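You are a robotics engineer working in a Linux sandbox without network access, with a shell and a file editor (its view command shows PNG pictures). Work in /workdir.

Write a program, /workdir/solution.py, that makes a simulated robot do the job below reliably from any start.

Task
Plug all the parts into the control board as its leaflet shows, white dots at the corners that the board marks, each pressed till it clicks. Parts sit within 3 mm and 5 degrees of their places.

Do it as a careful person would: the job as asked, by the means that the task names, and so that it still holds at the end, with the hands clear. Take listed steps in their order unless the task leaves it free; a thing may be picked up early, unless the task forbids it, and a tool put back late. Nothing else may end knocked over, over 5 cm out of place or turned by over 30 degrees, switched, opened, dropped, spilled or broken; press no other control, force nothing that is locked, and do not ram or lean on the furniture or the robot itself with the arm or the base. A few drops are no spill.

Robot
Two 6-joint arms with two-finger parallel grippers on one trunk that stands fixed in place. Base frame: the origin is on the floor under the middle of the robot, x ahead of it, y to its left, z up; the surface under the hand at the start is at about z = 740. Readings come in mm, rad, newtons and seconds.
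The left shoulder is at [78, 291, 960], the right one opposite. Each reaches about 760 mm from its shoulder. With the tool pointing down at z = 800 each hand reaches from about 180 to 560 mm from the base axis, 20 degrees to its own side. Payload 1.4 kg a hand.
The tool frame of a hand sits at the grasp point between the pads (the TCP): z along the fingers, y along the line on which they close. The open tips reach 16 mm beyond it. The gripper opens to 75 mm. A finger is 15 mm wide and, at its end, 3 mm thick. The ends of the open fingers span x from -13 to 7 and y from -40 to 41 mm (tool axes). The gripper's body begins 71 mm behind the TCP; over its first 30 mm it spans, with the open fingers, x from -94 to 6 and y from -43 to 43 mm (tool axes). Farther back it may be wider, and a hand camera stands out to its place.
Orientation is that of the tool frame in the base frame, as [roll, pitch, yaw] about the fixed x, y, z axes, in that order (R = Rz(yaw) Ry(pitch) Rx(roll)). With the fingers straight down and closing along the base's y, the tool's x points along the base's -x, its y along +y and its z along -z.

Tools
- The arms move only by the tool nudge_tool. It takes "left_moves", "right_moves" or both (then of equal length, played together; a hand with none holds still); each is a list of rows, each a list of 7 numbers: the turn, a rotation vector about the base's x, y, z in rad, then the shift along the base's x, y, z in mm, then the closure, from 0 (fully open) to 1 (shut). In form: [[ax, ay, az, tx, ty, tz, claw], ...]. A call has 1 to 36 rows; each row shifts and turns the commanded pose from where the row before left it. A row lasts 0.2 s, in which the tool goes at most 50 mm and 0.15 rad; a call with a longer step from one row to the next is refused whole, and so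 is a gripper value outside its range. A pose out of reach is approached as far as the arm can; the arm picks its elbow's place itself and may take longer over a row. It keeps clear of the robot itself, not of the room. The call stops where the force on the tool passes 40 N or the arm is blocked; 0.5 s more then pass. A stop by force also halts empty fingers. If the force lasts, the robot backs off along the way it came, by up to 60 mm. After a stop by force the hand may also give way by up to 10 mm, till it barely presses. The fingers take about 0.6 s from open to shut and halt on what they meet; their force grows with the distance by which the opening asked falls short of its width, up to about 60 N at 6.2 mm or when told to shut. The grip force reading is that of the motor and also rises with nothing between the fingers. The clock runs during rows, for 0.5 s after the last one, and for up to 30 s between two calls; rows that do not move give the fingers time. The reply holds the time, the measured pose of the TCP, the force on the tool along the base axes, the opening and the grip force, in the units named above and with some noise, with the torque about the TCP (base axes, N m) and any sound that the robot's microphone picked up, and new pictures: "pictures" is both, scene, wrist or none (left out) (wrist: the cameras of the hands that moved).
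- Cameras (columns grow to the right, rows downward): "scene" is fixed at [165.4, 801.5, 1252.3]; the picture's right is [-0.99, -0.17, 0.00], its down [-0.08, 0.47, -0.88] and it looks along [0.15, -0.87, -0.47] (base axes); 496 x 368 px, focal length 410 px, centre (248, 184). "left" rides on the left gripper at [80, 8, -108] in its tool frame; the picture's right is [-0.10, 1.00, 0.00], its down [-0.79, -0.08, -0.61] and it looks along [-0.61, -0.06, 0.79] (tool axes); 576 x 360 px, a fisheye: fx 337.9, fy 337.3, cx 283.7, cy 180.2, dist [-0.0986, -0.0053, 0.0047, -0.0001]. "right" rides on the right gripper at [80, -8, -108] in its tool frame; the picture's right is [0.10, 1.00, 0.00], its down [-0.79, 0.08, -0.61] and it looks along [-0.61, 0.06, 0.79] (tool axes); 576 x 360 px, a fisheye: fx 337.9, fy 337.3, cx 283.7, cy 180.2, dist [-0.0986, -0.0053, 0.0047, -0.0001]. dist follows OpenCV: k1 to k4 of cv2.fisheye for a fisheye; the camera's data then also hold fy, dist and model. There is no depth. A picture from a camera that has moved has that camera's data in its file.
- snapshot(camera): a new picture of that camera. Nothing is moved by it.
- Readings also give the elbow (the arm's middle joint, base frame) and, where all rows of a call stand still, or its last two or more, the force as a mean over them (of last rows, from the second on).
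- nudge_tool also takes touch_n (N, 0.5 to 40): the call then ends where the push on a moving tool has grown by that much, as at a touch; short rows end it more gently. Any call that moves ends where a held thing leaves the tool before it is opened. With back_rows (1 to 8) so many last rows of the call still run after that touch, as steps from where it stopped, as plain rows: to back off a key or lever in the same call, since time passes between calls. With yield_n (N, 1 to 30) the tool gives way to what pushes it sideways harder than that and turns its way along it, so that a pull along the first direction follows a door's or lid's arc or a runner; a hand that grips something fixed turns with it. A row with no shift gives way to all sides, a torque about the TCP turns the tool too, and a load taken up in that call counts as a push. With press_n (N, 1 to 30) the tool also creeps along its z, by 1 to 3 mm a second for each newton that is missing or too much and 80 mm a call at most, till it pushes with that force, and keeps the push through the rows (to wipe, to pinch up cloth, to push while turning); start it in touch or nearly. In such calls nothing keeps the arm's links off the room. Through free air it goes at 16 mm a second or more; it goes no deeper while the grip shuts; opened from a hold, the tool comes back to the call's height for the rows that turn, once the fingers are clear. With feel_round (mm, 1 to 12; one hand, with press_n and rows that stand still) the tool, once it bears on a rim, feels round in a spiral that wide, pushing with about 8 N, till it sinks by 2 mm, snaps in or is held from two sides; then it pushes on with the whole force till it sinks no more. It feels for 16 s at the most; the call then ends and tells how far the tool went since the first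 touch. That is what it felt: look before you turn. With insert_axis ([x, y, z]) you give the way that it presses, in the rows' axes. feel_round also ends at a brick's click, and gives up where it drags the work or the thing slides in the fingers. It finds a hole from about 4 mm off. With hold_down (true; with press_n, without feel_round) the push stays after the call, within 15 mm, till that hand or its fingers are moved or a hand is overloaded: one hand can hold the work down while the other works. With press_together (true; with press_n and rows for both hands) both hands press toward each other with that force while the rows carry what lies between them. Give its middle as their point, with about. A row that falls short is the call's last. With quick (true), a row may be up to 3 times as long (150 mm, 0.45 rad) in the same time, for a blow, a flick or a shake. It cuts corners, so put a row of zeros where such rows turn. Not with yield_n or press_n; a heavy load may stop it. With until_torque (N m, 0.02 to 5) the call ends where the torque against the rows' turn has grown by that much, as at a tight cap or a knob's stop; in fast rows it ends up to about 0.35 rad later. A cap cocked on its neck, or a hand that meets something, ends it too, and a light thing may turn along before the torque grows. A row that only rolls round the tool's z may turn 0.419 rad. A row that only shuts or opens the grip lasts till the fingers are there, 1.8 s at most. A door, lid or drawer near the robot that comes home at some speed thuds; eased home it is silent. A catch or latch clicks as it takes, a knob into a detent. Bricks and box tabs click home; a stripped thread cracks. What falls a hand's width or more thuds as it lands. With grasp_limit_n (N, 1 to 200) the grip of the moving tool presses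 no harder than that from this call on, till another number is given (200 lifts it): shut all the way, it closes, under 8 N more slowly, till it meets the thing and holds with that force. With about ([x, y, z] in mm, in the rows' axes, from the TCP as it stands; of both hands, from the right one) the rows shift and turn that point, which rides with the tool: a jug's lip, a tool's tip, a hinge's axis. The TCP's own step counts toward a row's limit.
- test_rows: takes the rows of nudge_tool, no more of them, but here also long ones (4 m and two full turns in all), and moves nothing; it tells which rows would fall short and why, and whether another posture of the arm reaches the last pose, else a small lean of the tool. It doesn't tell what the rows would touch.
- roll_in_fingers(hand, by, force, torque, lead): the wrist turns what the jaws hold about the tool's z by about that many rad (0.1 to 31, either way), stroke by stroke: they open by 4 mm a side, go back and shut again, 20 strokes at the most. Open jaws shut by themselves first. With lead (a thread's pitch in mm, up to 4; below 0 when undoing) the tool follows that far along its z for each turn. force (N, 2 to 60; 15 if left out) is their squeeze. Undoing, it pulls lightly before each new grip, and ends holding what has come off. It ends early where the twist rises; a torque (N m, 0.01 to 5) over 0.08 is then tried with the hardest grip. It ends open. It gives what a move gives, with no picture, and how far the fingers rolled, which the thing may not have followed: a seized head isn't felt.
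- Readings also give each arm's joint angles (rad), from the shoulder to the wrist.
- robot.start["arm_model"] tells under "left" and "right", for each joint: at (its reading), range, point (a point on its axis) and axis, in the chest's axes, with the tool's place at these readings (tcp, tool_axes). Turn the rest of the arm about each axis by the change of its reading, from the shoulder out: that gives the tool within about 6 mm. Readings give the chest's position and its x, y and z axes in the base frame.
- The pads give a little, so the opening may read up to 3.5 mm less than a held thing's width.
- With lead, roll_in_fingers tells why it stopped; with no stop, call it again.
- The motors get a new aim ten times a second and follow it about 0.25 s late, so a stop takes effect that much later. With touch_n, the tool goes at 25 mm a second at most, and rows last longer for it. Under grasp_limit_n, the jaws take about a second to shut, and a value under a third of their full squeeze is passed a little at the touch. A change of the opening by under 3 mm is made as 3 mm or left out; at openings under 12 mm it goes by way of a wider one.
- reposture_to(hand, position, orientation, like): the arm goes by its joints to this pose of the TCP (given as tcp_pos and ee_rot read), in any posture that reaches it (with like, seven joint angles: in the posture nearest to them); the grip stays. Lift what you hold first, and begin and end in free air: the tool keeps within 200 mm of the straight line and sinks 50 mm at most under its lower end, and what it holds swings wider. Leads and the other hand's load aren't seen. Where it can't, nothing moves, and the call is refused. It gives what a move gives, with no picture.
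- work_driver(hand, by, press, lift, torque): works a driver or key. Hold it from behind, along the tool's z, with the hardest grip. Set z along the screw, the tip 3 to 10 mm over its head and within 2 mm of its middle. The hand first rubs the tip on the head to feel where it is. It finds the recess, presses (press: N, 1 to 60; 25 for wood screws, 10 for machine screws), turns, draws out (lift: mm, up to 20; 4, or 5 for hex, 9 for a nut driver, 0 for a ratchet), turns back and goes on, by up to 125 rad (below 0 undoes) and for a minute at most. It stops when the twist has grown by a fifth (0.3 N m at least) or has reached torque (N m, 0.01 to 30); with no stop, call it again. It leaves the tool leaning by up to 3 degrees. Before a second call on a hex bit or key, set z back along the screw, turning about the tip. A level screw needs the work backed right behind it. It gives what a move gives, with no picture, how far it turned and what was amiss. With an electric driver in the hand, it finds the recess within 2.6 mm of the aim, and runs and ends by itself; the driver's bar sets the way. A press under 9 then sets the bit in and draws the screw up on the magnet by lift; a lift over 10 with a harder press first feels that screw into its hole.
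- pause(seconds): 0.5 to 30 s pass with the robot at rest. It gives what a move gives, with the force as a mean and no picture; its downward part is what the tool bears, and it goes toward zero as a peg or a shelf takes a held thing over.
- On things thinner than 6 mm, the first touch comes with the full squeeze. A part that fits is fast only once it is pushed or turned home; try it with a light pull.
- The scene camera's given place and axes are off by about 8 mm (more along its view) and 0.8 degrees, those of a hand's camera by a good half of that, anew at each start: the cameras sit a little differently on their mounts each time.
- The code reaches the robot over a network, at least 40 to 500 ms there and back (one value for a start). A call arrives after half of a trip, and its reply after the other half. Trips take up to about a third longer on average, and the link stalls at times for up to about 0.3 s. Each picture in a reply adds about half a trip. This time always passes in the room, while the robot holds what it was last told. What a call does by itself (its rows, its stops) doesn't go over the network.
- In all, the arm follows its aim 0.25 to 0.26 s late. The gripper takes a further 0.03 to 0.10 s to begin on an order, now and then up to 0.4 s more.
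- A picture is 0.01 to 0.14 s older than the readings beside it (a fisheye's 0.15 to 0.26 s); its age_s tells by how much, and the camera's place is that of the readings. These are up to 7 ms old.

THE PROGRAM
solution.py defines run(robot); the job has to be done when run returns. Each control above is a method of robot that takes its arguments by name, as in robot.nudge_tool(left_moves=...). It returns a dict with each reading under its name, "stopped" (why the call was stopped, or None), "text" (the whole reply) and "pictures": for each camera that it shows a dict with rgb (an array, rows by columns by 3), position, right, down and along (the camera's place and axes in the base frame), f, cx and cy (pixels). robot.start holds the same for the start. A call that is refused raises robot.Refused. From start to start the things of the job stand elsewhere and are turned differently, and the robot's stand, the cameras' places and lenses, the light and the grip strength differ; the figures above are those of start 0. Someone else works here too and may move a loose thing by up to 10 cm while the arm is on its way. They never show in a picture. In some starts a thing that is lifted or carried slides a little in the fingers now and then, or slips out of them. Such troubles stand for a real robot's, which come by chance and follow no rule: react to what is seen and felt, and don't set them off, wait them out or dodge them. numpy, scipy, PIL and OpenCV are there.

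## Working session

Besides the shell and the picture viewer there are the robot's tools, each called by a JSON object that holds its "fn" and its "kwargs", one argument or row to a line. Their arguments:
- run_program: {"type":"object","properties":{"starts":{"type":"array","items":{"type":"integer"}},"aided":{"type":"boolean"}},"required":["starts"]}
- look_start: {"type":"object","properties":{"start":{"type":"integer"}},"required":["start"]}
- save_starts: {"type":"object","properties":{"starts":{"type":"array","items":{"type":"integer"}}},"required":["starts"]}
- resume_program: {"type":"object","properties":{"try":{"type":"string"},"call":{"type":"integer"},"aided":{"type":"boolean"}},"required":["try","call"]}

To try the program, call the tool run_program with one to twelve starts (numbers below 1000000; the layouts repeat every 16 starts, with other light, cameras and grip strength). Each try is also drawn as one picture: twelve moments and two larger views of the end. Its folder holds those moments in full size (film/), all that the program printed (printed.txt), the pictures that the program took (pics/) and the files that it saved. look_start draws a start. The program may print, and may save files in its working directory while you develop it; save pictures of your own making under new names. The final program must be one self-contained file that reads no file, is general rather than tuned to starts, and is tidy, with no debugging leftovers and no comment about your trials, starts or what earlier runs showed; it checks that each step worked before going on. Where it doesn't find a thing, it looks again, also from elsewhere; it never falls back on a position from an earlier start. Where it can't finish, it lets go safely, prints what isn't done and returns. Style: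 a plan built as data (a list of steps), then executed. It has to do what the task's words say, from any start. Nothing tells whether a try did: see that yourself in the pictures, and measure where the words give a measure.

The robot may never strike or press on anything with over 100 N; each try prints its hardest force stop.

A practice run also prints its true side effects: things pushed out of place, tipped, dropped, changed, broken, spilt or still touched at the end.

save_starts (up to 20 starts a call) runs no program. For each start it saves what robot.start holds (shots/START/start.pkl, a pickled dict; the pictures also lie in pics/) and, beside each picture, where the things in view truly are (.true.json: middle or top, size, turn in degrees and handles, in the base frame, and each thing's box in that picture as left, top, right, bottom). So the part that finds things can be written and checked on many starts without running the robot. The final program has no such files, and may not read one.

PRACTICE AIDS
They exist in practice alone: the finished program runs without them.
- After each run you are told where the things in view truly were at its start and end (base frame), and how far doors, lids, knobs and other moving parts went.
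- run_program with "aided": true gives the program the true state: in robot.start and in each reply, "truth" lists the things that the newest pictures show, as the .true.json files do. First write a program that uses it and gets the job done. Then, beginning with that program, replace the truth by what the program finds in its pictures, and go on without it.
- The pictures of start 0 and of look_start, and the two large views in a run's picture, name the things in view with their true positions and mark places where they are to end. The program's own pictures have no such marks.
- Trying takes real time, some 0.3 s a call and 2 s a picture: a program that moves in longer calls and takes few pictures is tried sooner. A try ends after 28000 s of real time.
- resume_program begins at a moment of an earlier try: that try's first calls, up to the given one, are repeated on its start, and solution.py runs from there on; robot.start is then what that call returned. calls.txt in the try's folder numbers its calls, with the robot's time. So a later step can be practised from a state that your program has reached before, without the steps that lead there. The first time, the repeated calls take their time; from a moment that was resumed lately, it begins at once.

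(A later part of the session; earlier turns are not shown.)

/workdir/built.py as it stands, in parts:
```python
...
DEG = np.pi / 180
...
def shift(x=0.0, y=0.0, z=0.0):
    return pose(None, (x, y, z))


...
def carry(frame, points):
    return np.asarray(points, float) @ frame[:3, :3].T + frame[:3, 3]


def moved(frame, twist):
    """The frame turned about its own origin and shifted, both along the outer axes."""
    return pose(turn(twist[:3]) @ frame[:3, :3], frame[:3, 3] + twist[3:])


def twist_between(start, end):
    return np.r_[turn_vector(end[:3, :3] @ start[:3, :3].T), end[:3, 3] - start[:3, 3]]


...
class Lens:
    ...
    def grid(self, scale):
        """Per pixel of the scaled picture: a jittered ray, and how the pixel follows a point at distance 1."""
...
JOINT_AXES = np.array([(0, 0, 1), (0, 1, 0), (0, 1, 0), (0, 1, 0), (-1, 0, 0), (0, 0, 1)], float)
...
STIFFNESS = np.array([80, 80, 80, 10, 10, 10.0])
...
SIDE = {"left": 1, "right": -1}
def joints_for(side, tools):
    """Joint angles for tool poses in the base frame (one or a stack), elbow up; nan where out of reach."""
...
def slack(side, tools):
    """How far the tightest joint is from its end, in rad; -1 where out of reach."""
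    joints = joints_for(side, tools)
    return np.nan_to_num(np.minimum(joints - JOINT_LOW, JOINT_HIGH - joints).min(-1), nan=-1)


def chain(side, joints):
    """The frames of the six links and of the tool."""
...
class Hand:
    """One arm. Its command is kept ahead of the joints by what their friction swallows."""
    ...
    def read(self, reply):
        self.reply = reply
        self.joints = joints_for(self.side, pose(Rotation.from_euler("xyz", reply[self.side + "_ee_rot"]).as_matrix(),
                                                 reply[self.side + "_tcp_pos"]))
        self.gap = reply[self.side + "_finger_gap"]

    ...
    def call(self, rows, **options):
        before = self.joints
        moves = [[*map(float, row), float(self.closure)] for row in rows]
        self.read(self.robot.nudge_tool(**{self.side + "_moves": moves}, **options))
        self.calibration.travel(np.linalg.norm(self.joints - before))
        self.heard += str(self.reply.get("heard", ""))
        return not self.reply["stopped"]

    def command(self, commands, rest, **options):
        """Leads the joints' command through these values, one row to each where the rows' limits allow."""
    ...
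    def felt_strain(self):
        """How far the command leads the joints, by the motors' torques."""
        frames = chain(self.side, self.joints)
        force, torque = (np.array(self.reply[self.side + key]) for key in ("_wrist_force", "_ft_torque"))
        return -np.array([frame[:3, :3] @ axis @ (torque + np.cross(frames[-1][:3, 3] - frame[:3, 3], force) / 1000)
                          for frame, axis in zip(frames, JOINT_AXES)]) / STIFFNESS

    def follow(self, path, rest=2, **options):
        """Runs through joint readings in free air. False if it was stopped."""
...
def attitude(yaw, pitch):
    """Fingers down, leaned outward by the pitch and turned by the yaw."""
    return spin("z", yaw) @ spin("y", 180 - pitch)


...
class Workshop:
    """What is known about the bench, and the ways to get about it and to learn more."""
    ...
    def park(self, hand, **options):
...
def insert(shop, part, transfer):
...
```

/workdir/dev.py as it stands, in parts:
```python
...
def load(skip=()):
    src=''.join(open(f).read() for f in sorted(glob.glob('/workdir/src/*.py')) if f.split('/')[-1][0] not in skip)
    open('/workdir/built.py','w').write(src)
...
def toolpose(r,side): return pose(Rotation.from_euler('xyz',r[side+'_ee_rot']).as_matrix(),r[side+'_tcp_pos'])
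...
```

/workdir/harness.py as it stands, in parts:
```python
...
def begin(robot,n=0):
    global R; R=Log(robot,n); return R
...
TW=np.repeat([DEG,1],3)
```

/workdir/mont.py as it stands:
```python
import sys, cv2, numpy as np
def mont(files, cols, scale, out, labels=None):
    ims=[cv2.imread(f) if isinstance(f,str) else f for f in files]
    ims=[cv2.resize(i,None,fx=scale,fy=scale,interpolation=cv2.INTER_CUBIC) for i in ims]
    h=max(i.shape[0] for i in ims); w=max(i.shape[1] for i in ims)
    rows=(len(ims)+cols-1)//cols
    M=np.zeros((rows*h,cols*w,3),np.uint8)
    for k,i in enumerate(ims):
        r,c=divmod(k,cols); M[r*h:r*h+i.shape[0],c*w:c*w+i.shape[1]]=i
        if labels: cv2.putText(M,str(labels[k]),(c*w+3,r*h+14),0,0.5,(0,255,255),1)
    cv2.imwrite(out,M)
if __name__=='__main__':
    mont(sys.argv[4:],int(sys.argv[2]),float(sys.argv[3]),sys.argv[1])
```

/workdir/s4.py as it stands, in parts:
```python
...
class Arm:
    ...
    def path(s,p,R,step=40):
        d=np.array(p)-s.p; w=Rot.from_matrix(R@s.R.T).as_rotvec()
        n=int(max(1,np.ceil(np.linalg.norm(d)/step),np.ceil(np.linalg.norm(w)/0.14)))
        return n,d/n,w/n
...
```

```bash
cd /workdir; cat src/j_move.py src/z_dev.py harness.py dev.py show.py t5.py
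```

```text
# ---------------------------------------------------------------- moving the parts

DOWN = np.array([0, 0, -1.0])


def check_grip(shop, hand, spread=(0.4, 0.12)):
    """Refines the pose of the held part in the hand from the newest picture."""
    part, kind = hand.load, hand.load.kind
    shot = shop.look(hand) or hand.shots()[0]
    tool, bodies = hand.tool(), shop.bodies()
    view = View(shot, tool @ hand.mount, bodies)
    axes = np.kron(np.eye(2), tool[:3, :3])
    centred = lambda frame: inverse(tool) @ frame @ shift(*kind.middle)  # dev
    free = refine(kind, tool @ part.grip, [view], bodies, axes @ doubt((0.7, 3, 0.7), (0.8, 0.4, 0.8)) @ axes.T)  # dev
    frame = refine(kind, tool @ part.grip, [view], bodies, axes @ doubt(*spread) @ axes.T, 3)
    rating = shop.rate(kind, frame, view, bodies)
    trace("grip", rating, *(twist_between(centred(tool @ part.grip), centred(f)) / np.repeat([DEG, 1], 3) for f in (frame, free)))  # dev
    part.grip = inverse(tool) @ frame
    keep("grip", hand, shop)  # dev


def pick(shop, part, transfer, seen):
    hand, grasp, kind = transfer.hand, transfer.grasp, part.kind
    hand.closure = 1 - grasp.opening / WIDEST
    shop.map_terrain()
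    shop.travel(hand, hand.readings(shift(z=HOVER) @ part.frame @ grasp.tool), pictures="wrist")
    view = shop.view(hand, part)
    before = part.frame  # dev
    rating = shop.measure(part, [seen, view] if view else [seen], (2, 0.7))
    trace("hover", rating, twist_between(before, part.frame) / np.repeat([DEG, 1], 3))  # dev
    keep("hover", hand, shop)  # dev
    tool = part.frame @ grasp.tool
    hand.glide(shift(z=22) @ tool, rest=1)
    hand.settle(shift(z=22) @ tool, (0, 0, 10), 1.3, 2)
    hand.glide(shift(z=5) @ tool, 6, rest=1)
    hand.glide(tool, 3, rest=1)
    trace("down", twist_between(tool, hand.tool()) / np.repeat([DEG, 1], 3))  # dev
    hand.open_to(0, 4, pictures="wrist")
    trace("closed", hand.gap, grasp.width)  # dev
    if not grasp.width - 4 < hand.gap < grasp.width + 1.5:
        keep("missed", hand, shop)  # dev
        hand.open_to(grasp.opening)
        hand.glide(shift(z=HOVER) @ hand.tool())
        return False
    planned = inverse(grasp.tool) @ shift(*kind.middle)

    def squeezed():
        offset = twist_between(planned, inverse(hand.tool()) @ part.frame @ shift(*kind.middle))
        return moved(planned, offset * (0, 1, 0, 1, 0, 1)) @ shift(*-kind.middle)

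    part.grip, hand.load = squeezed(), part
    view = shop.view(hand)
    part.grip = squeezed()
    if view:
        tool = hand.tool()
        part.grip = inverse(tool) @ refine(kind, tool @ part.grip, [view], shop.bodies(), doubt((0.3, 0.3, 1), (0.7, 0.7, 0.08)), 4)
    trace("held", twist_between(planned, squeezed() @ shift(*kind.middle)) / np.repeat([DEG, 1], 3), twist_between(planned, part.grip @ shift(*kind.middle)) / np.repeat([DEG, 1], 3))  # dev
    keep("held", hand, shop)  # dev
    hand.glide(shift(z=HOVER) @ hand.tool(), rest=0)
    return True


def let_go(shop, hand, gap):
    part, hand.load = hand.load, None
    hand.open_to(gap)
    part.frame, part.grip = hand.tool() @ part.grip, None
    hand.glide(shift(z=HOVER) @ hand.tool(), 6, rest=0)


def put_down(shop, part, transfer):
    hand = transfer.hand

    def at(height):
        return shift(z=height) @ transfer.target @ inverse(part.grip)

    shop.map_terrain()
    shop.travel(hand, hand.readings(at(22)), pictures="wrist")
    check_grip(shop, hand)
    hand.glide(at(6), 6, rest=1)
    hand.glide(at(-1), 2.5, rest=1)
    trace("put", twist_between(at(0), hand.tool()) / np.repeat([DEG, 1], 3))  # dev
    let_go(shop, hand, transfer.grasp.opening + 3)
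    flat = laid_flat(part.kind, part.frame)
    part.frame = transfer.target if flat is None else flat


def insert(shop, part, transfer):
    hand, goal = transfer.hand, transfer.target

    def at(height):
        return shift(z=height) @ goal @ inverse(part.grip)

    def offset():
        return twist_between(goal, hand.tool() @ part.grip) / np.repeat([DEG, 1], 3)

    mouth = 13 if part.kind.name == "knob" else RIM
    shop.map_terrain()
    shop.travel(hand, hand.readings(at(mouth + 16)))
    hand.glide(at(mouth + 7), 4, rest=3, pictures="wrist")
    check_grip(shop, hand)
    checkpoint(shop, transfer._replace(hand=None))  # dev
    hand.heard = ""
    for attempt in range(3):
        hand.glide(at(mouth + 3.5), 3, rest=1)
        hand.settle(at(mouth + 3.5), part.grip[:3, 3], 0.5)
        trace("above", offset())  # dev
        hand.glide(at(mouth - 2), 1.5, rest=1)
        trace("entered", offset())  # dev
        aim = hand.readings(at(3))
        hand.push(aim, part.grip[:3, 3], [DOWN * 3, DOWN * 5])
        trace("leaned", offset())  # dev
        if offset()[5] < mouth - 3:
            for force in (12, 18, 25, 32):
                hand.push(hand.joints, part.grip[:3, 3], [DOWN * (force - 3), DOWN * force])
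                trace("pressed", force, offset(), hand.heard, hand.reply[hand.side + "_wrist_force"])  # dev
                if "snap" in hand.heard:
                    break
            hand.push(hand.joints, part.grip[:3, 3], [DOWN * force / 2, DOWN * 0], 3, pictures="wrist")
            shop.look(hand)
            trace("seated", offset())  # dev
            keep("seated", hand, shop)  # dev
            break
        hand.push(hand.joints, part.grip[:3, 3], [DOWN * 1], 3, pictures="wrist")
        check_grip(shop, hand)
        trace("rim", offset())  # dev
        hand.glide(at(mouth + 7), 4, rest=1)
    part.seated = "snap" in hand.heard
    let_go(shop, hand, transfer.grasp.opening - 4)
    if part.seated:
        part.frame = goal
    return True


def plug(shop, name, socket):
    seat = shift(SOCKETS[socket].x, SOCKETS[socket].y, BOARD_TOP) if socket in SOCKETS else shift(*SHAFT, BOARD_TOP + 9)
    part = next(part for part in shop.parts if part.kind.name == name and not part.seated and not part.tried)
    part.tried = True
    goals = [seat @ spin("z", angle) for angle in part.kind.turns]

    def plan():
        shop.map_terrain(part)
        return Route(part.kind, shop.hands, shop.terrain).first_transfer(part.frame, goals, part.penalty)

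    for _ in range(6):
        if part.frame is None:
            return False
        transfer = plan()
        if not transfer:
            return False
        seen = shop.inspect(transfer.hand, part)
        if not seen:
            shop.search(part)
            continue
        transfer = plan()
        if not transfer:
            return False
        pitch = lambda frame: -np.arcsin((frame @ transfer.grasp.tool)[2, 0]) / DEG  # dev
        trace("PLAN", name, transfer.hand.side, transfer.final, transfer.cost, "xyz"[np.abs(transfer.grasp.tool[:3, 1]).argmax()], pitch(part.frame), pitch(transfer.target), transfer.grasp.tool[:3, 3])  # dev
        if not pick(shop, part, transfer, seen):
            continue
        if not transfer.final:
            put_down(shop, part, transfer)
        elif insert(shop, part, transfer):
            return part.seated
    return False
def trace(*a): pass  # dev
def keep(*a): pass  # dev
def checkpoint(*a): pass  # dev
"""dev harness: logs calls, traces, checkpoints"""
import sys; sys.path.insert(0,'/workdir')
import os,pickle,time,copyreg,io
import built
from built import *
cv2.setNumThreads(1)
def fmt(x):
    if isinstance(x,(float,np.floating)): return f'{x:.2f}'
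    if isinstance(x,(np.ndarray,tuple,list)): return '['+' '.join(fmt(v) for v in x)+']'
    return str(x)
class Log:
    def __init__(s,robot,n=0): s.robot=robot; s.start=robot.start; s.Refused=robot.Refused; s.n=n; s.t=0; s.last=robot.start; s.f=open('trace.txt','w'); s.c=open('replies.txt','w'); s.p=open('calls.pkl','wb'); pickle.dump(('start',{},{a:b for a,b in robot.start.items() if a not in('pictures','text')}),s.p)
    def __getattr__(s,name):
        def f(**k):
            r=getattr(s.robot,name)(**k); s.n+=1; s.t=r.get('time_s',s.t); s.last=r
            s.c.write(f"#{s.n} {name} { {a:(len(b) if 'moves' in a else b) for a,b in k.items()} }\n{r['text']}\n"); s.c.flush()
            pickle.dump((name,k,{a:b for a,b in r.items() if a not in('pictures','text')}),s.p); s.p.flush()
            if r.get('stopped'): trace('STOPPED',r['stopped'])
            return r
        return f
R=None
def trace(*a): R.f.write(f'{R.n} {R.t:.0f}s c{time.process_time():.0f} '+' '.join(map(fmt,a))+'\n'); R.f.flush()
def keep(tag,hand,W):
    if tag=='look' and not KEEP_LOOK: return
    p=hand.reply['pictures'].get(hand.side)
    if not p: return
    d=dict(tag=tag,n=R.n,side=hand.side,p=dict(p,rgb=cv2.imencode('.png',p['rgb'])[1]),tool=hand.tool(),mount=hand.mount,gap=hand.gap,place=W.place,truth=hand.reply.get('truth'),joints=hand.joints,
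        parts=[(q.kind.name,q.frame,q.grip,q.seated) for q in W.parts])
    os.makedirs('keep',exist_ok=True); pickle.dump(d,open(f'keep/{R.n:04d}_{tag}.pkl','wb'))
KEEP_LOOK=False
built.trace=trace; built.keep=keep
class P(pickle.Pickler):
    def persistent_id(s,o):
        if isinstance(o,Log): return 'robot'
        if isinstance(o,Kind): return 'k'+o.name
        if isinstance(o,Terrain): return 'terrain'
        if isinstance(o,np.ndarray) and o.size>40000: return 'big'
KINDS={}
class U(pickle.Unpickler):
    def persistent_load(s,i):
        if i=='robot': return R
        if i[0]=='k':
            if i not in KINDS: KINDS[i]=Kind(i[1:])
            return KINDS[i]
def checkpoint(W,extra=None):
    os.makedirs('ck',exist_ok=True); P(open(f'ck/{R.n}.pkl','wb')).dump((W,extra)); trace('CHECKPOINT')
built.checkpoint=checkpoint
def begin(robot,n=0):
    global R; R=Log(robot,n); return R
def restore(robot,run,n):
    begin(robot,n); W,extra=U(open(f'/workdir/runs/{run}/ck/{n}.pkl','rb')).load()
    for h in W.hands: h.lens.grids={}
    W.map_terrain(); return W,extra
ORDER=[('processor','CPU'),('driver','DRV A'),('driver','DRV B'),('regulator','5 V'),('receiver','RX'),('relay','K1'),('relay','K2'),('grey terminal','SENSORS'),('orange terminal','POWER'),('green terminal','MOTOR A'),('green terminal','MOTOR B'),('red fuse','50 A'),('orange fuse','40 A'),('green fuse','30 A'),('knob',None)]
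def goal(s): return shift(SOCKETS[s].x,SOCKETS[s].y,BOARD_TOP) if s else shift(*SHAFT,BOARD_TOP+9)
TW=np.repeat([DEG,1],3)
import glob,pickle,sys,time,warnings
import mont
def load(skip=()):
    src=''.join(open(f).read() for f in sorted(glob.glob('/workdir/src/*.py')) if f.split('/')[-1][0] not in skip)
    open('/workdir/built.py','w').write(src)
load()
from built import *
np.set_printoptions(precision=2,suppress=True,linewidth=170)
def views(run):
    return [e for e in pickle.load(open(f'/workdir/runs/{run}/log.pkl','rb')) if e['r']['pictures']]
def campose(p):
    u,_,v=np.linalg.svd(np.array([p['right'],p['down'],p['along']]).T); return pose(u@v,p['position'])
def toolpose(r,side): return pose(Rotation.from_euler('xyz',r[side+'_ee_rot']).as_matrix(),r[side+'_tcp_pos'])
def overlay(lens,rgb,camera,bodies,window=(0,0,576,360),k=2):
    d=draw(lens,camera,bodies,window,2); im=cv2.resize(rgb[window[1]:window[3],window[0]:window[2]],None,fx=2,fy=2,interpolation=cv2.INTER_CUBIC)[...,::-1].copy()
    f=d.face; e=(f!=np.roll(f,1,0))|(f!=np.roll(f,1,1)); e&=(np.indices(f.shape).sum(0)%2==0); im[e]=(255,0,255)
    return im
"""show.py run n1 n2 ... [-w half] [-k part] : crops of kept pictures, plain and with overlay"""
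from dev import *
import argparse
ap=argparse.ArgumentParser(); ap.add_argument('run'); ap.add_argument('n',nargs='+'); ap.add_argument('-w',type=int,default=70); ap.add_argument('-k',type=int,default=None); ap.add_argument('-c',type=int,default=0); ap.add_argument('-s',type=float,default=1); ap.add_argument('-p',action='store_true'); ap.add_argument('-o',action='store_true')
SH={k:Shape(v) for k,v in PART_SOLIDS.items()}
def loadkeep(run,n):
    f=sorted(glob.glob(f'/workdir/runs/{run}/keep/{int(n.split("_")[0]):04d}_{n.split("_")[1] if "_" in n else "*"}.pkl'))[-1]; d=pickle.load(open(f,'rb')); d['p']['rgb']=cv2.imdecode(d['p']['rgb'],1); d['lens']=Lens(d['p']); d['cam']=d['tool']@d['mount']; return d
def bodies_of(d): return [BENCH]+[(SH[k],d['tool']@g if g is not None else f) for k,f,g,_ in d['parts'] if f is not None]
if __name__=='__main__':
    a=ap.parse_args(); A=[];B=[]
    for n in a.n:
        d=loadkeep(a.run,n); bod=bodies_of(d); rgb=d['p']['rgb']
        if a.w:
            held=[d['tool']@g@shift(z=10) for k,f,g,_ in d['parts'] if g is not None]
            c=held[0][:3,3] if held else (d['parts'][a.k][1]@shift(z=10))[:3,3] if a.k is not None else d['tool'][:3,3]
            u=np.clip(d['lens'].project(carry(inverse(d['cam']),c)).astype(int),a.w,[576-a.w,360-a.w]); w=(u[0]-a.w,u[1]-a.w,u[0]+a.w,u[1]+a.w)
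        else: w=(0,0,576,360)
        o=overlay(d['lens'],rgb,d['cam'],bod+finger_bodies(d['tool'],d['gap']),w)[::-1,::-1]
        A.append(cv2.resize(rgb[w[1]:w[3],w[0]:w[2],::-1],None,fx=2,fy=2,interpolation=cv2.INTER_CUBIC)[::-1,::-1]); B.append(o)
    ims=A if a.p else B if a.o else A+B
    mont.mont([np.ascontiguousarray(i) for i in ims],a.c or len(a.n),a.s,'v/a.png',a.n*2)
from data import *
from types import SimpleNamespace as NS
from multiprocessing import Pool
ORDER=[('processor','CPU'),('driver','DRV A'),('driver','DRV B'),('regulator','5 V'),('receiver','RX'),('relay','K1'),('relay','K2'),('grey terminal','SENSORS'),('orange terminal','POWER'),('green terminal','MOTOR A'),('green terminal','MOTOR B'),('red fuse','50 A'),('orange fuse','40 A'),('green fuse','30 A'),('knob',None)]
def goal(s): return shift(SOCKETS[s].x,SOCKETS[s].y,BOARD_TOP) if s else shift(*SHAFT,BOARD_TOP+9)
def one(n):
    place=np.r_[truth.BOARDS[n],748.]; hands=[NS(side=s,calibration=Calibration(s,place)) for s in('left','right')]
    TP=true_parts(n); F=pickle.load(open(f'cache/found{n}.pkl','rb')) if n<15 else [(k,T) for k,T,_ in TP]
    parts=[[k,T] for k,T in F]; done=set(); out=[]; t0=time.time(); N=0
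    for kn,s in ORDER:
        i=[i for i,p in enumerate(parts) if p[0]==kn and i not in done][0]; K=KINDS[kn]; done.add(i)
        loose=[KINDS[k].centre(T) for k,T in parts]
        ter=Terrain([BENCH,(CLUTTER,np.eye(4)),(leaflet(loose),np.eye(4)),(TRUNK,shift(*-place))]+[(KINDS[k].shape,T) for j,(k,T) in enumerate(parts) if j!=i])
        R=Route(K,hands,ter); goals=[goal(s)@spin('z',a) for a in K.turns]; d=''
        for step in range(5):
            tr=R.first_transfer(parts[i][1],goals,0)
            if tr is None: d+='FAIL%s/%s'%(np.isfinite(R.holds(parts[i][1],R.grasps.opening)).sum(),sum(np.isfinite(R.holds(g,R.grasps.width+4)).sum() for g in goals)); break
            N+=1; pit=lambda T:-np.arcsin((T@tr.grasp.tool)[2,0])/DEG
            d+=(f'{tr.cost:.0f}:' if step==0 else ',')+f"{tr.hand.side[0]}{'xyz'[np.abs(tr.grasp.tool[:3,1]).argmax()]}{pit(parts[i][1]):.0f}>{pit(tr.target):.0f}"; parts[i][1]=tr.target
            if tr.final: break
        parts[i][1]=goals[0]; out.append(kn[:3]+kn.split()[-1][0]*(' ' in kn)+' '+d)
    print(n,N,f'{time.time()-t0:.0f}s',' | '.join(out),flush=True)
if __name__=='__main__':
    t=time.time(); print([len(grasps_for(k).cost) for k in KINDS.values()],time.time()-t,len(HAND))
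    Pool(2).map(one,list(map(int,sys.argv[1:])) or range(16),1)
```

```bash
cd /workdir; cat > solution.py <<'EOF'
import sys; sys.path.insert(0,'/workdir')
from harness import *
def run(robot):
    R=begin(robot); out=[]
    H=[Hand(R,s) for s in SIDE]
    W=Workshop.__new__(Workshop); W.hands=H; W.terrain=None
    for h in sorted(H,key=lambda hand: -abs(chain(hand.side, hand.joints)[-1][1, 3])): W.park(h)
    for h,(x,y,yaw,pitch) in ((H[1],(430,-60,20,20)),(H[0],(480,100,-40,-10))):
        q=joints_for(h.side,shift(x,y,880)@attitude(yaw,pitch))
        h.follow(np.linspace(h.joints,q,6)[1:],rest=3)
        cmd=h.joints+h.felt_strain()
        def go(tag,ds,rest=2):
            nonlocal cmd
            rows=[]
            for d in ds:
                rows.append(twist_between(chain(h.side,cmd)[-1],chain(h.side,cmd+d*DEG)[-1])); cmd=cmd+d*DEG
            h.call(rows+[np.zeros(6)]*rest)
            qq=np.array(h.reply[h.side+'_joint angles']); qq=qq[[0,1,3,4,5,6]] if len(qq)==7 else qq
            out.append((h.side,tag,cmd.copy(),h.joints.copy(),qq,h.felt_strain()))
        I=np.eye(6)
        for sg in (1,-1):
            for j in range(6):
                go(('pre',j,sg),[sg*I[j]*1.5]*3)
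                for k in range(12): go(('A',j,sg),[sg*I[j]*(0.05 if j==0 else 0.12)])
        al=np.array([1,1,-1,1,1,1.])
        for sg in (1,-1):
            go(('preall',0,sg),[sg*al*1.5]*3)
            for st in (0.3,0.3,0.6,0.6,1,1,2): go(('C1',st,sg),[sg*al*st])
        for sg in (1,-1):
            go(('preall',0,sg),[sg*al*1.5]*3)
            for st in (0.3,0.3,0.6,0.6,1,1,2): go(('C4',st,sg),[sg*al*st/4]*4)
        for sg in (1,-1):
            go(('preall',0,sg),[sg*al*1.5]*3)
            for st in (0.2,0.3,0.4,0.5,0.6,0.7,0.8,0.8,0.8,1.0,1.0,1.2): go(('B',st,sg),[sg*al*st,-sg*al*st*0.8])
        W.park(h)
    pickle.dump(out,open('exp.pkl','wb'))
EOF
python3 dev.py; python3 -c "
import pickle
f=open('/workdir/runs/015/'+__import__('os').listdir('/workdir/runs/015')[0]) if 0 else None
"; ls runs | tail -5; ls runs/015* | head -20
```

```text
014_start20
014_start36
014_start4
014_start52
015_start3
D.pkl
calls.pkl
calls.txt
film
film.png
pics
printed.txt
replies.txt
solution.py
trace.txt
```

{"fn": "run_program", "kwargs": {
  "starts": [2]
}}

```text
start 2: the program crashed; ended at 333 s after 218 calls; force stops 0; side effects: none; picture: runs/016_start2/film.png
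truly, at the start (base frame, mm): processor module middle [597.0, 254.0, 749.0], turned -103.0 degrees; regulator module middle [360.0, 219.0, 757.0], turned -177.0 degrees; receiver module middle [290.0, 100.0, 758.0], turned -33.0 degrees; motor driver middle [540.0, 258.0, 756.0], turned 52.0 degrees; motor driver middle [554.0, 126.0, 756.0], turned -60.0 degrees; plug-in relay middle [226.0, 272.0, 752.0], turned 173.0 degrees; plug-in relay middle [530.0, 24.0, 756.0], turned 55.0 degrees; green blade fuse middle [526.0, -77.0, 752.0], turned -122.0 degrees; orange blade fuse middle [239.0, -173.0, 752.0], turned -79.0 degrees; red blade fuse middle [239.0, -87.0, 752.0], turned -176.0 degrees; two-way terminal block middle [341.0, -237.0, 755.0], turned 124.0 degrees; two-way terminal block middle [496.0, -266.0, 755.0], turned 154.0 degrees; three-way terminal block middle [395.0, -250.0, 755.0], turned 46.0 degrees; four-way terminal block middle [440.0, -219.0, 755.0], turned 2.0 degrees; speed knob middle [261.0, 8.0, 756.0], turned 149.0 degrees; control board middle [415.0, -20.0, 768.0], turned -90.0 degrees
truly, at the end (base frame, mm): processor module middle [597.0, 254.0, 749.0], turned -103.0 degrees; regulator module middle [360.0, 219.0, 757.0], turned -177.0 degrees; receiver module middle [290.0, 100.0, 758.0], turned -33.0 degrees; motor driver middle [540.0, 258.0, 756.0], turned 52.0 degrees; motor driver middle [554.0, 126.0, 756.0], turned -60.0 degrees; plug-in relay middle [226.0, 272.0, 752.0], turned 173.0 degrees; plug-in relay middle [530.0, 24.0, 756.0], turned 55.0 degrees; green blade fuse middle [526.0, -77.0, 752.0], turned -122.0 degrees; orange blade fuse middle [239.0, -173.0, 752.0], turned -79.0 degrees; red blade fuse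 middle [239.0, -87.0, 752.0], turned -176.0 degrees; two-way terminal block middle [341.0, -237.0, 755.0], turned 124.0 degrees; two-way terminal block middle [496.0, -266.0, 755.0], turned 154.0 degrees; three-way terminal block middle [395.0, -250.0, 755.0], turned 46.0 degrees; four-way terminal block middle [440.0, -219.0, 755.0], turned 2.0 degrees; speed knob middle [261.0, 8.0, 756.0], turned 149.0 degrees; dusting brush middle [290.0, 465.0, 783.0], turned -90.0 degrees
  r = _umath_linalg.det(a, signature=signature)
Traceback (most recent call last):
  File "solution.py", line 10, in run
    h.follow(np.linspace(h.joints,q,6)[1:],rest=3)
    ~~~~~~~~^^^^^^^^^^^^^^^^^^^^^^^^^^^^^^^^^^^^^^
  File "/workdir/built.py", line 1085, in follow
    if not self.command(commands, rest, **options):
           ~~~~~~~~~~~~^^^^^^^^^^^^^^^^^^^^^^^^^^^
  File "/workdir/built.py", line 1059, in command
    steps = np.array([twist_between(a, b) for a, b in zip(tools, tools[1:])])
                      ~~~~~~~~~~~~~^^^^^^
  File "/workdir/built.py", line 60, in twist_between
    return np.r_[turn_vector(end[:3, :3] @ start[:3, :3].T), end[:3, 3] - start[:3, 3]]
                 ~~~~~~~~~~~^^^^^^^^^^^^^^^^^^^^^^^^^^^^^^^
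  File "/workdir/built.py", line 27, in turn_vector
    return Rotation.from_matrix(rotation).as_rotvec()
           ~~~~~~~~~~~~~~~~~~~~^^^^^^^^^^
  File "scipy/spatial/transform/_rotation.pyx", line 1159, in scipy.spatial.transform._rotation.Rotation.from_matrix
numpy.linalg.LinAlgError: SVD did not converge
```

```bash
cd /workdir; cat > t6.py <<'EOF'
from dev import *
def calls(run):
    f=open(f'runs/{run}/calls.pkl','rb'); L=[]
    while True:
        try: L.append(pickle.load(f))
        except EOFError: return L
def felt(side,q,r):
    frames=chain(side,q); F,T=(np.array(r[side+k]) for k in('_wrist_force','_ft_torque'))
    return -np.array([f[:3,:3]@a@(T+np.cross(frames[-1][:3,3]-f[:3,3],F)/1000) for f,a in zip(frames,JOINT_AXES)])/STIFFNESS
def rq(side,r):
    q=np.array(r[side+'_joint angles'])[[0,1,3,4,5,6]]; q[4]=np.pi/2-q[4]; return q
if __name__=='__main__':
    L=calls('016_start2'); s='right'
    T=toolpose(L[0][2],s); D=[]
    for n,k,r in L[1:]:
        for row in k.get(s+'_moves',[]): T=moved(T,np.array(row[:6]))
        q=joints_for(s,toolpose(r,s)); D.append((joints_for(s,T),q,rq(s,r),felt(s,q,r)))
    C,Q,RQ,F=np.array(D).transpose(1,0,2)/DEG
    print('ik-reported',(Q-RQ)[3:].mean(0),(Q-RQ)[3:].std(0)); print('cmd-q-felt',(C-RQ-F)[3:].mean(0),(C-RQ-F)[3:].std(0))
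    i=3
    for sg in(1,-1):
        for j in range(6):
            print(sg,j,'strain',(C-RQ)[i:i+13,j]); i+=13
    for t in range(4):
        print('C1' if t<2 else 'C4'); print((C-RQ)[i:i+8].T); i+=8
    for t in range(2):
        print('B'); print(np.diff(RQ[i:i+13],axis=0).T); i+=13
EOF
python3 t6.py
```

```text
ik-reported [ 0.01  0.01 -0.01  0.01  0.01  0.  ] [0.04 0.05 0.07 0.07 0.05 0.05]
cmd-q-felt [-0.12  0.18 -0.51  0.62  0.2  -0.17] [0.28 1.14 0.42 3.08 0.7  0.32]
1 0 strain [0.4  0.45 0.5  0.38 0.43 0.26 0.25 0.3  0.36 0.41 0.35 0.29 0.22]
1 1 strain [0.85 0.98 1.11 1.23 0.9  1.03 1.16 1.29 1.42 1.21 1.33 1.46 1.42]
1 2 strain [ 0.16  0.27  0.22  0.34  0.12  0.24  0.36  0.02 -0.26 -0.26 -0.25 -0.31 -0.53]
1 3 strain [0.84 0.95 1.06 1.17 0.77 0.88 0.53 0.64 0.75 0.86 0.45 0.57 0.68]
1 4 strain [1.05 1.06 1.18 0.67 0.79 0.91 1.03 1.14 0.81 0.93 1.04 1.16 1.28]
1 5 strain [0.36 0.48 0.31 0.42 0.54 0.13 0.25 0.36 0.48 0.08 0.19 0.31 0.36]
-1 0 strain [-0.54 -0.59 -0.53 -0.59 -0.47 -0.52 -0.57 -0.62 -0.68 -0.5  -0.55 -0.6  -0.66]
-1 1 strain [-1.01 -1.14 -1.15 -1.28 -1.41 -1.31 -1.38 -1.51 -1.41 -1.54 -1.55 -1.68 -1.81]
-1 2 strain [-1.15 -0.87 -0.99 -0.89 -1.01 -0.96 -1.08 -0.91 -1.03 -1.04 -1.28 -1.28 -1.4 ]
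-1 3 strain [-0.27 -0.38 -0.26 -0.37 -0.2  -0.31 -0.42 -0.02 -0.07 -0.18 -0.29 -0.41 -0.52]
-1 4 strain [-0.47 -0.42 -0.54 -0.66 -0.15 -0.27 -0.21 -0.33 -0.45 -0.57 -0.4  -0.41 -0.53]
-1 5 strain [-0.9  -1.01 -1.13 -0.84 -0.96 -1.07 -1.19 -0.79 -0.9  -0.9  -1.02 -1.13 -0.73]
C1
[[-0.12  0.13  0.09  0.13  0.11  0.16  0.38  0.13]
 [ 1.18  1.44  1.12  1.35  1.29  1.54  1.67  1.48]
 [-1.77 -1.96 -1.46 -1.66 -1.57 -1.95 -2.15 -1.87]
 [ 1.18  1.48  1.02  1.15  0.99  1.21  1.27  1.49]
 [ 1.01  0.93  0.86  0.88  0.96  0.96  0.74  1.03]
 [ 0.18  0.34  0.33  0.25  0.34  0.33  0.62  0.38]]
C1
[[-0.28 -0.36 -0.27 -0.48 -0.52 -0.45 -0.39 -0.2 ]
 [-1.52 -1.84 -1.69 -1.29 -1.   -1.18 -1.19 -0.98]
 [ 0.53  0.72  0.45  0.25 -0.24  0.13 -0.13  0.15]
 [-0.07 -0.36 -0.37 -0.32 -0.05 -0.39 -0.28 -0.52]
 [-0.27 -0.43 -0.64 -0.09 -0.17 -0.23 -0.34 -0.5 ]
 [-0.92 -0.79 -0.78 -0.82 -0.79 -1.02 -0.85 -0.67]]
C4
[[-0.18  0.13  0.09  0.3   0.23  0.16  0.15  0.13]
 [ 1.47  1.61  1.64  1.64  1.46  1.54  1.38  1.3 ]
 [-1.77 -1.96 -1.86 -1.77 -1.69 -1.49 -1.46 -1.35]
 [ 1.07  1.25  1.42  1.15  1.1   0.87  0.98  0.97]
 [ 1.12  1.05  0.97  1.11  1.08  1.02  0.97  1.15]
 [-0.05  0.23  0.33  0.48  0.22  0.33  0.45  0.27]]
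C4
[[-0.28 -0.48 -0.61 -0.48 -0.41 -0.45 -0.56 -0.43]
 [-1.24 -1.38 -1.58 -1.69 -1.51 -1.35 -1.42 -1.38]
 [ 0.13  0.03  0.22  0.36  0.56  0.36  0.56  0.55]
 [-0.36 -0.08 -0.08 -0.44 -0.51 -0.51 -0.46 -0.64]
 [-0.39 -0.43 -0.12 -0.32 -0.23 -0.51 -0.34 -0.62]
 [-0.92 -0.91 -0.9  -0.93 -0.91 -0.68 -0.62 -0.85]]
B
[[-0.11  0.11  0.    0.    0.11  0.17  0.23  0.17  0.23  0.29  0.29  0.4 ]
 [ 0.    0.    0.    0.29  0.    0.23  0.17  0.    0.    0.4   0.63  0.57]
 [ 0.   -0.06  0.   -0.4   0.   -0.23 -0.11  0.   -0.06 -0.29 -0.63 -0.52]
 [ 0.11  0.    0.    0.4   0.    0.4   0.23  0.    0.06  0.34  0.29  0.29]
 [ 0.52  0.    0.    0.29  0.23  0.17  0.11  0.23  0.17  0.23  0.17  0.29]
 [ 0.    0.    0.    0.11  0.06  0.23  0.17  0.34  0.17  0.23  0.17  0.4 ]]
B
[[-0.11 -0.06 -0.23 -0.11 -0.06 -0.11 -0.29 -0.11 -0.11 -0.4  -0.11 -0.46]
 [ 0.   -0.06  0.   -0.4  -0.23 -0.17 -0.23 -0.17 -0.4  -0.11  0.    0.  ]
 [ 0.57  0.11  0.    0.69  0.11  0.23  0.17  0.29  0.63  0.    0.    0.  ]
 [-0.4  -0.17 -0.11 -0.4  -0.17 -0.23 -0.17 -0.34 -0.29  0.    0.   -0.11]
 [-0.29 -0.11  0.   -0.17 -0.17 -0.23 -0.17 -0.23 -0.17 -0.34 -0.06 -0.34]
 [-0.11 -0.06 -0.11 -0.11 -0.11 -0.06 -0.34 -0.06 -0.23 -0.29 -0.29 -0.23]]
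```

```bash
cd /workdir; cat >> t6.py <<'EOF'
    import matplotlib; matplotlib.use('Agg'); import matplotlib.pyplot as plt
    fig,ax=plt.subplots(6,2,figsize=(16,12))
    for j in range(6):
        ax[j,0].plot((C-RQ)[3:,j],'b.-',ms=3); ax[j,0].plot(F[3:,j],'r.-',ms=3); ax[j,0].grid()
        ax[j,1].plot(RQ[3:,j],(C-RQ)[3:,j],'b.-',ms=3,lw=.5); ax[j,1].grid()
    plt.tight_layout(); plt.savefig('v/a.png',dpi=80)
EOF
python3 t6.py | tail -1; python3 -c "import matplotlib; print(matplotlib.__version__)"
```

```text
 [-0.11 -0.06 -0.11 -0.11 -0.11 -0.06 -0.34 -0.06 -0.23 -0.29 -0.29 -0.23]]Traceback (most recent call last):
  File "/workdir/t6.py", line 28, in <module>
    import matplotlib; matplotlib.use('Agg'); import matplotlib.pyplot as plt
    ^^^^^^^^^^^^^^^^^
ModuleNotFoundError: No module named 'matplotlib'
Traceback (most recent call last):
  File "<string>", line 1, in <module>
    import matplotlib; print(matplotlib.__version__)
    ^^^^^^^^^^^^^^^^^
ModuleNotFoundError: No module named 'matplotlib'
```

```bash
cd /workdir; cat > plot.py <<'EOF'
import numpy as np,cv2
COL=[(200,0,0),(0,0,220),(0,150,0),(200,0,200),(0,150,200),(0,0,0)]
def panel(series,w=700,h=150,title='',lines=True):
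    im=np.full((h,w,3),255,np.uint8); S=[(np.arange(len(s)),s) if not isinstance(s,tuple) else s for s in series]
    X=np.concatenate([s[0] for s in S]); Y=np.concatenate([s[1] for s in S]); x0,x1=np.nanmin(X),np.nanmax(X); y0,y1=np.nanpercentile(Y,[0.5,99.5]); p=(y1-y0)*.08+1e-9; y0-=p; y1+=p
    st=10**np.floor(np.log10((y1-y0)/2)); st*=2 if (y1-y0)/st>10 else 1
    for v in np.arange(np.ceil(y0/st)*st,y1,st):
        y=int((y1-v)/(y1-y0)*h); cv2.line(im,(35,y),(w,y),(215,215,215)); cv2.putText(im,f'{v:.3g}' if abs(v)>1e-9 else '0',(0,y+3),0,.33,(0,0,0))
    for k,(x,y) in enumerate(S):
        P=np.c_[35+(x-x0)/(x1-x0+1e-9)*(w-40),np.clip((y1-y)/(y1-y0),-1,2)*h]; P=P[~np.isnan(P).any(1)].astype(np.int32)
        if lines: cv2.polylines(im,[P],False,COL[k%6],1,cv2.LINE_AA)
        for q in P: cv2.circle(im,tuple(map(int,q)),1,COL[k%6],-1)
    cv2.putText(im,f'{title} x {x0:.3g}..{x1:.3g}',(40,10),0,.38,(0,0,0)); im[-1]=0
    return im
def save(rows,f='v/a.png'): cv2.imwrite(f,np.vstack([np.hstack(r) for r in rows]))
EOF
python3 - <<'EOF'
import re
s=open('/workdir/t6.py').read(); s=s[:s.index('    import matplotlib')]
s+='''    from plot import *
    save([[panel([(C-RQ)[3:,j],F[3:,j]],800),panel([(RQ[3:,j],(C-RQ)[3:,j])],500)] for j in range(6)])
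'''
open('/workdir/t6.py','w').write(s)
EOF
python3 t6.py >/dev/null
```

```text
(no output)
```

View /workdir/v/a.png

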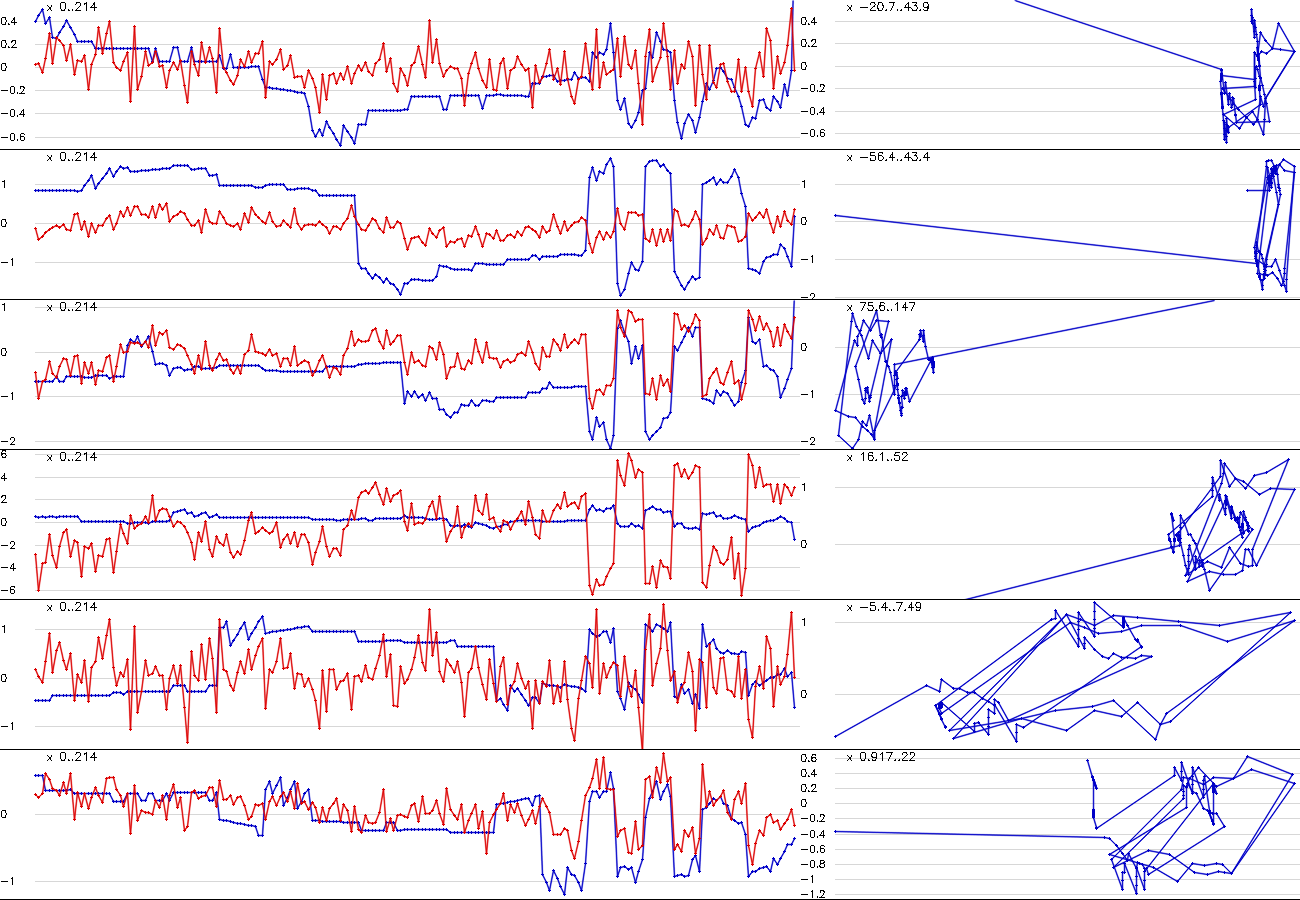

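```bash
cd /workdir; stat -c '%y %n' solution.py runs/016_start2/* | cut -c12-19,36-; cat > solution.py <<'EOF'
import sys; sys.path.insert(0,'/workdir')
from harness import *
FR=np.array([0.28,1.4,0.95,0.8,0.7,0.58])*DEG
built.FRICTION=FR
SUB=np.array(list(itertools.product((0,1),repeat=6)),bool)
def jac(side,q,point):
    fr=chain(side,q); p=carry(fr[-1],point)
    return np.array([np.r_[f[:3,:3]@a,np.cross(f[:3,:3]@a,p-f[:3,3])] for f,a in zip(fr,JOINT_AXES)]).T
def aim(h,target,point=(0,0,10)):
    J=jac(h.side,target,point)*np.array([35,35,35,1,1,.5])[:,None]; e=J@(target-h.joints); best=(np.inf,0)
    for S in SUB:
        d=np.zeros(6)
        if S.any(): d[S]=np.linalg.lstsq(J[:,S],e,rcond=None)[0]
        sig=np.array([.07,.18,.18,.15,.15,.15])*DEG*np.where(d*h.heading>0,1,1.6)*S
        c=((J@d-e)**2).sum()+((J*sig)**2).sum()
        if c<best[0]: best=(c,d)
    return h.joints+best[1]
def move(h,q,n,relax=False,lead=1.0,rest=2,idle=True):
    d=q-h.joints; mv=np.abs(d)>0.02*DEG; first=h.joints
    h.heading=np.where(mv,np.sign(d),h.heading)
    st=np.where(mv,h.heading*FR,0 if idle else np.clip(h.strain,-FR,FR))
    cm=[first+d*s+st*(1+(lead-1)*mv) for s in np.linspace(0,1,n+1)[1:]]
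    if relax: cm.append(q); st=st*0
    h.command(cm,rest)
    h.strain=np.where(np.abs(h.joints-first)>0.08*DEG,st,np.clip(h.strain,-FR,FR))
def run(robot):
    R=begin(robot); out=[]
    H=[Hand(R,s) for s in SIDE]
    W=Workshop.__new__(Workshop); W.hands=H; W.terrain=None
    for h in sorted(H,key=lambda hand: -abs(chain(hand.side, hand.joints)[-1][1, 3])): W.park(h)
    h=H[int(robot.start['left_tcp_pos'][0]*10)%2]; sg=SIDE[h.side]; rng=np.random.default_rng(1)
    for trial in range(100):
        while True:
            T=shift(rng.uniform(300,520),sg*rng.uniform(0,280),860)@attitude(rng.uniform(-80,80),rng.uniform(-25,35))
            if slack(h.side,T)>.2 and slack(h.side,shift(z=60)@T)>.15 and joints_for(h.side,T)[2]>.8: break
        Q=lambda z:joints_for(h.side,shift(z=z)@T)
        n=int(np.abs(Q(45)-h.joints).max()/.1)+2
        h.follow([*np.linspace(h.joints,Q(45),n)[1:],Q(30)],rest=3)
        E=lambda z=0:np.r_[twist_between(shift(z=z)@T@shift(z=10),chain(h.side,h.joints)[-1]@shift(z=10))/TW,(h.joints-Q(z))/DEG]
        v=trial%5; es=[E(30)]
        if v==0: h.follow([Q(z) for z in (24,18,12,6,0)])
        if v==1: move(h,aim(h,Q(0)),5)
        if v==2: move(h,aim(h,Q(0)),5,True,1.3,1)
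        if v==3: move(h,aim(h,Q(30)),2); move(h,aim(h,Q(0)),8)
        if v==4: move(h,aim(h,Q(13)),4); move(h,aim(h,Q(0)),4)
        es.append(E())
        for k in range(2):
            if trial%2: move(h,aim(h,Q(0)),1)
            else: move(h,aim(h,Q(0)),1,True,1.6,1)
            es.append(E())
        out.append((v,trial%2,es))
        pickle.dump(out,open('exp.pkl','wb'))
EOF
```

```text
16:39:05 solution.py
16:41:51 runs/016_start2/calls.pkl
00:00:00 runs/016_start2/calls.txt
16:42:04 runs/016_start2/film
00:00:00 runs/016_start2/film.png
16:39:26 runs/016_start2/pics
16:41:51 runs/016_start2/printed.txt
16:41:51 runs/016_start2/replies.txt
16:39:25 runs/016_start2/solution.py
16:39:27 runs/016_start2/trace.txt
```

{"fn": "run_program", "kwargs": {
  "starts": [2,5]
}}

```text
start 2: the program ran to its end; ended at 976 s after 442 calls; force stops 0; side effects: none; picture: runs/017_start2/film.png
truly, at the start (base frame, mm): processor module middle [597.0, 254.0, 749.0], turned -103.0 degrees; regulator module middle [360.0, 219.0, 757.0], turned -177.0 degrees; receiver module middle [290.0, 100.0, 758.0], turned -33.0 degrees; motor driver middle [540.0, 258.0, 756.0], turned 52.0 degrees; motor driver middle [554.0, 126.0, 756.0], turned -60.0 degrees; plug-in relay middle [226.0, 272.0, 752.0], turned 173.0 degrees; plug-in relay middle [530.0, 24.0, 756.0], turned 55.0 degrees; green blade fuse middle [526.0, -77.0, 752.0], turned -122.0 degrees; orange blade fuse middle [239.0, -173.0, 752.0], turned -79.0 degrees; red blade fuse middle [239.0, -87.0, 752.0], turned -176.0 degrees; two-way terminal block middle [341.0, -237.0, 755.0], turned 124.0 degrees; two-way terminal block middle [496.0, -266.0, 755.0], turned 154.0 degrees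; three-way terminal block middle [395.0, -250.0, 755.0], turned 46.0 degrees; four-way terminal block middle [440.0, -219.0, 755.0], turned 2.0 degrees; speed knob middle [261.0, 8.0, 756.0], turned 149.0 degrees; control board middle [415.0, -20.0, 768.0], turned -90.0 degrees
truly, at the end (base frame, mm): processor module middle [597.0, 254.0, 749.0], turned -103.0 degrees; regulator module middle [360.0, 219.0, 757.0], turned -177.0 degrees; receiver module middle [290.0, 100.0, 758.0], turned -33.0 degrees; motor driver middle [540.0, 258.0, 756.0], turned 52.0 degrees; motor driver middle [554.0, 126.0, 756.0], turned -60.0 degrees; plug-in relay middle [226.0, 272.0, 752.0], turned 173.0 degrees; plug-in relay middle [530.0, 24.0, 756.0], turned 55.0 degrees; green blade fuse middle [526.0, -77.0, 752.0], turned -122.0 degrees; orange blade fuse middle [239.0, -173.0, 752.0], turned -79.0 degrees; red blade fuse middle [239.0, -87.0, 752.0], turned -176.0 degrees; two-way terminal block middle [341.0, -237.0, 755.0], turned 124.0 degrees; two-way terminal block middle [496.0, -266.0, 755.0], turned 154.0 degrees; three-way terminal block middle [395.0, -250.0, 755.0], turned 46.0 degrees; four-way terminal block middle [440.0, -219.0, 755.0], turned 2.0 degrees; speed knob middle [261.0, 8.0, 756.0], turned 149.0 degrees; control board middle [415.0, -20.0, 768.0], turned -90.0 degrees

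start 5: the program ran to its end; ended at 1028 s after 442 calls; force stops 0; side effects: none; picture: runs/017_start5/film.png
truly, at the start (base frame, mm): processor module middle [514.0, 83.0, 758.0], turned 104.0 degrees; regulator module middle [418.0, 86.0, 757.0], turned -126.0 degrees; receiver module middle [250.0, 187.0, 758.0], turned 109.0 degrees; motor driver middle [363.0, 146.0, 756.0], turned -22.0 degrees; motor driver middle [297.0, 3.0, 756.0], turned -99.0 degrees; plug-in relay middle [549.0, 226.0, 756.0], turned 89.0 degrees; plug-in relay middle [266.0, -77.0, 756.0], turned 140.0 degrees; green blade fuse middle [238.0, -116.0, 752.0], turned 13.0 degrees; orange blade fuse middle [451.0, -208.0, 752.0], turned -106.0 degrees; red blade fuse middle [267.0, 69.0, 752.0], turned -78.0 degrees; two-way terminal block middle [407.0, -281.0, 755.0], turned -57.0 degrees; two-way terminal block middle [547.0, -256.0, 755.0], turned -16.0 degrees; three-way terminal block middle [354.0, -314.0, 755.0], turned -74.0 degrees; four-way terminal block middle [506.0, -312.0, 755.0], turned -48.0 degrees; speed knob middle [439.0, 223.0, 756.0], turned -22.0 degrees; dusting brush middle [290.0, 415.0, 783.0], turned -90.0 degrees
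truly, at the end (base frame, mm): processor module middle [514.0, 83.0, 758.0], turned 104.0 degrees; regulator module middle [418.0, 86.0, 757.0], turned -126.0 degrees; receiver module middle [250.0, 187.0, 758.0], turned 109.0 degrees; motor driver middle [363.0, 146.0, 756.0], turned -22.0 degrees; motor driver middle [297.0, 3.0, 756.0], turned -99.0 degrees; plug-in relay middle [549.0, 226.0, 756.0], turned 89.0 degrees; plug-in relay middle [266.0, -77.0, 756.0], turned 140.0 degrees; green blade fuse middle [238.0, -116.0, 752.0], turned 13.0 degrees; orange blade fuse middle [451.0, -208.0, 752.0], turned -106.0 degrees; red blade fuse middle [267.0, 69.0, 752.0], turned -78.0 degrees; two-way terminal block middle [407.0, -281.0, 755.0], turned -57.0 degrees; two-way terminal block middle [547.0, -256.0, 755.0], turned -16.0 degrees; three-way terminal block middle [354.0, -314.0, 755.0], turned -74.0 degrees; four-way terminal block middle [506.0, -312.0, 755.0], turned -48.0 degrees; speed knob middle [439.0, 223.0, 756.0], turned -22.0 degrees; control board middle [415.0, -70.0, 768.0], turned -90.0 degrees
```

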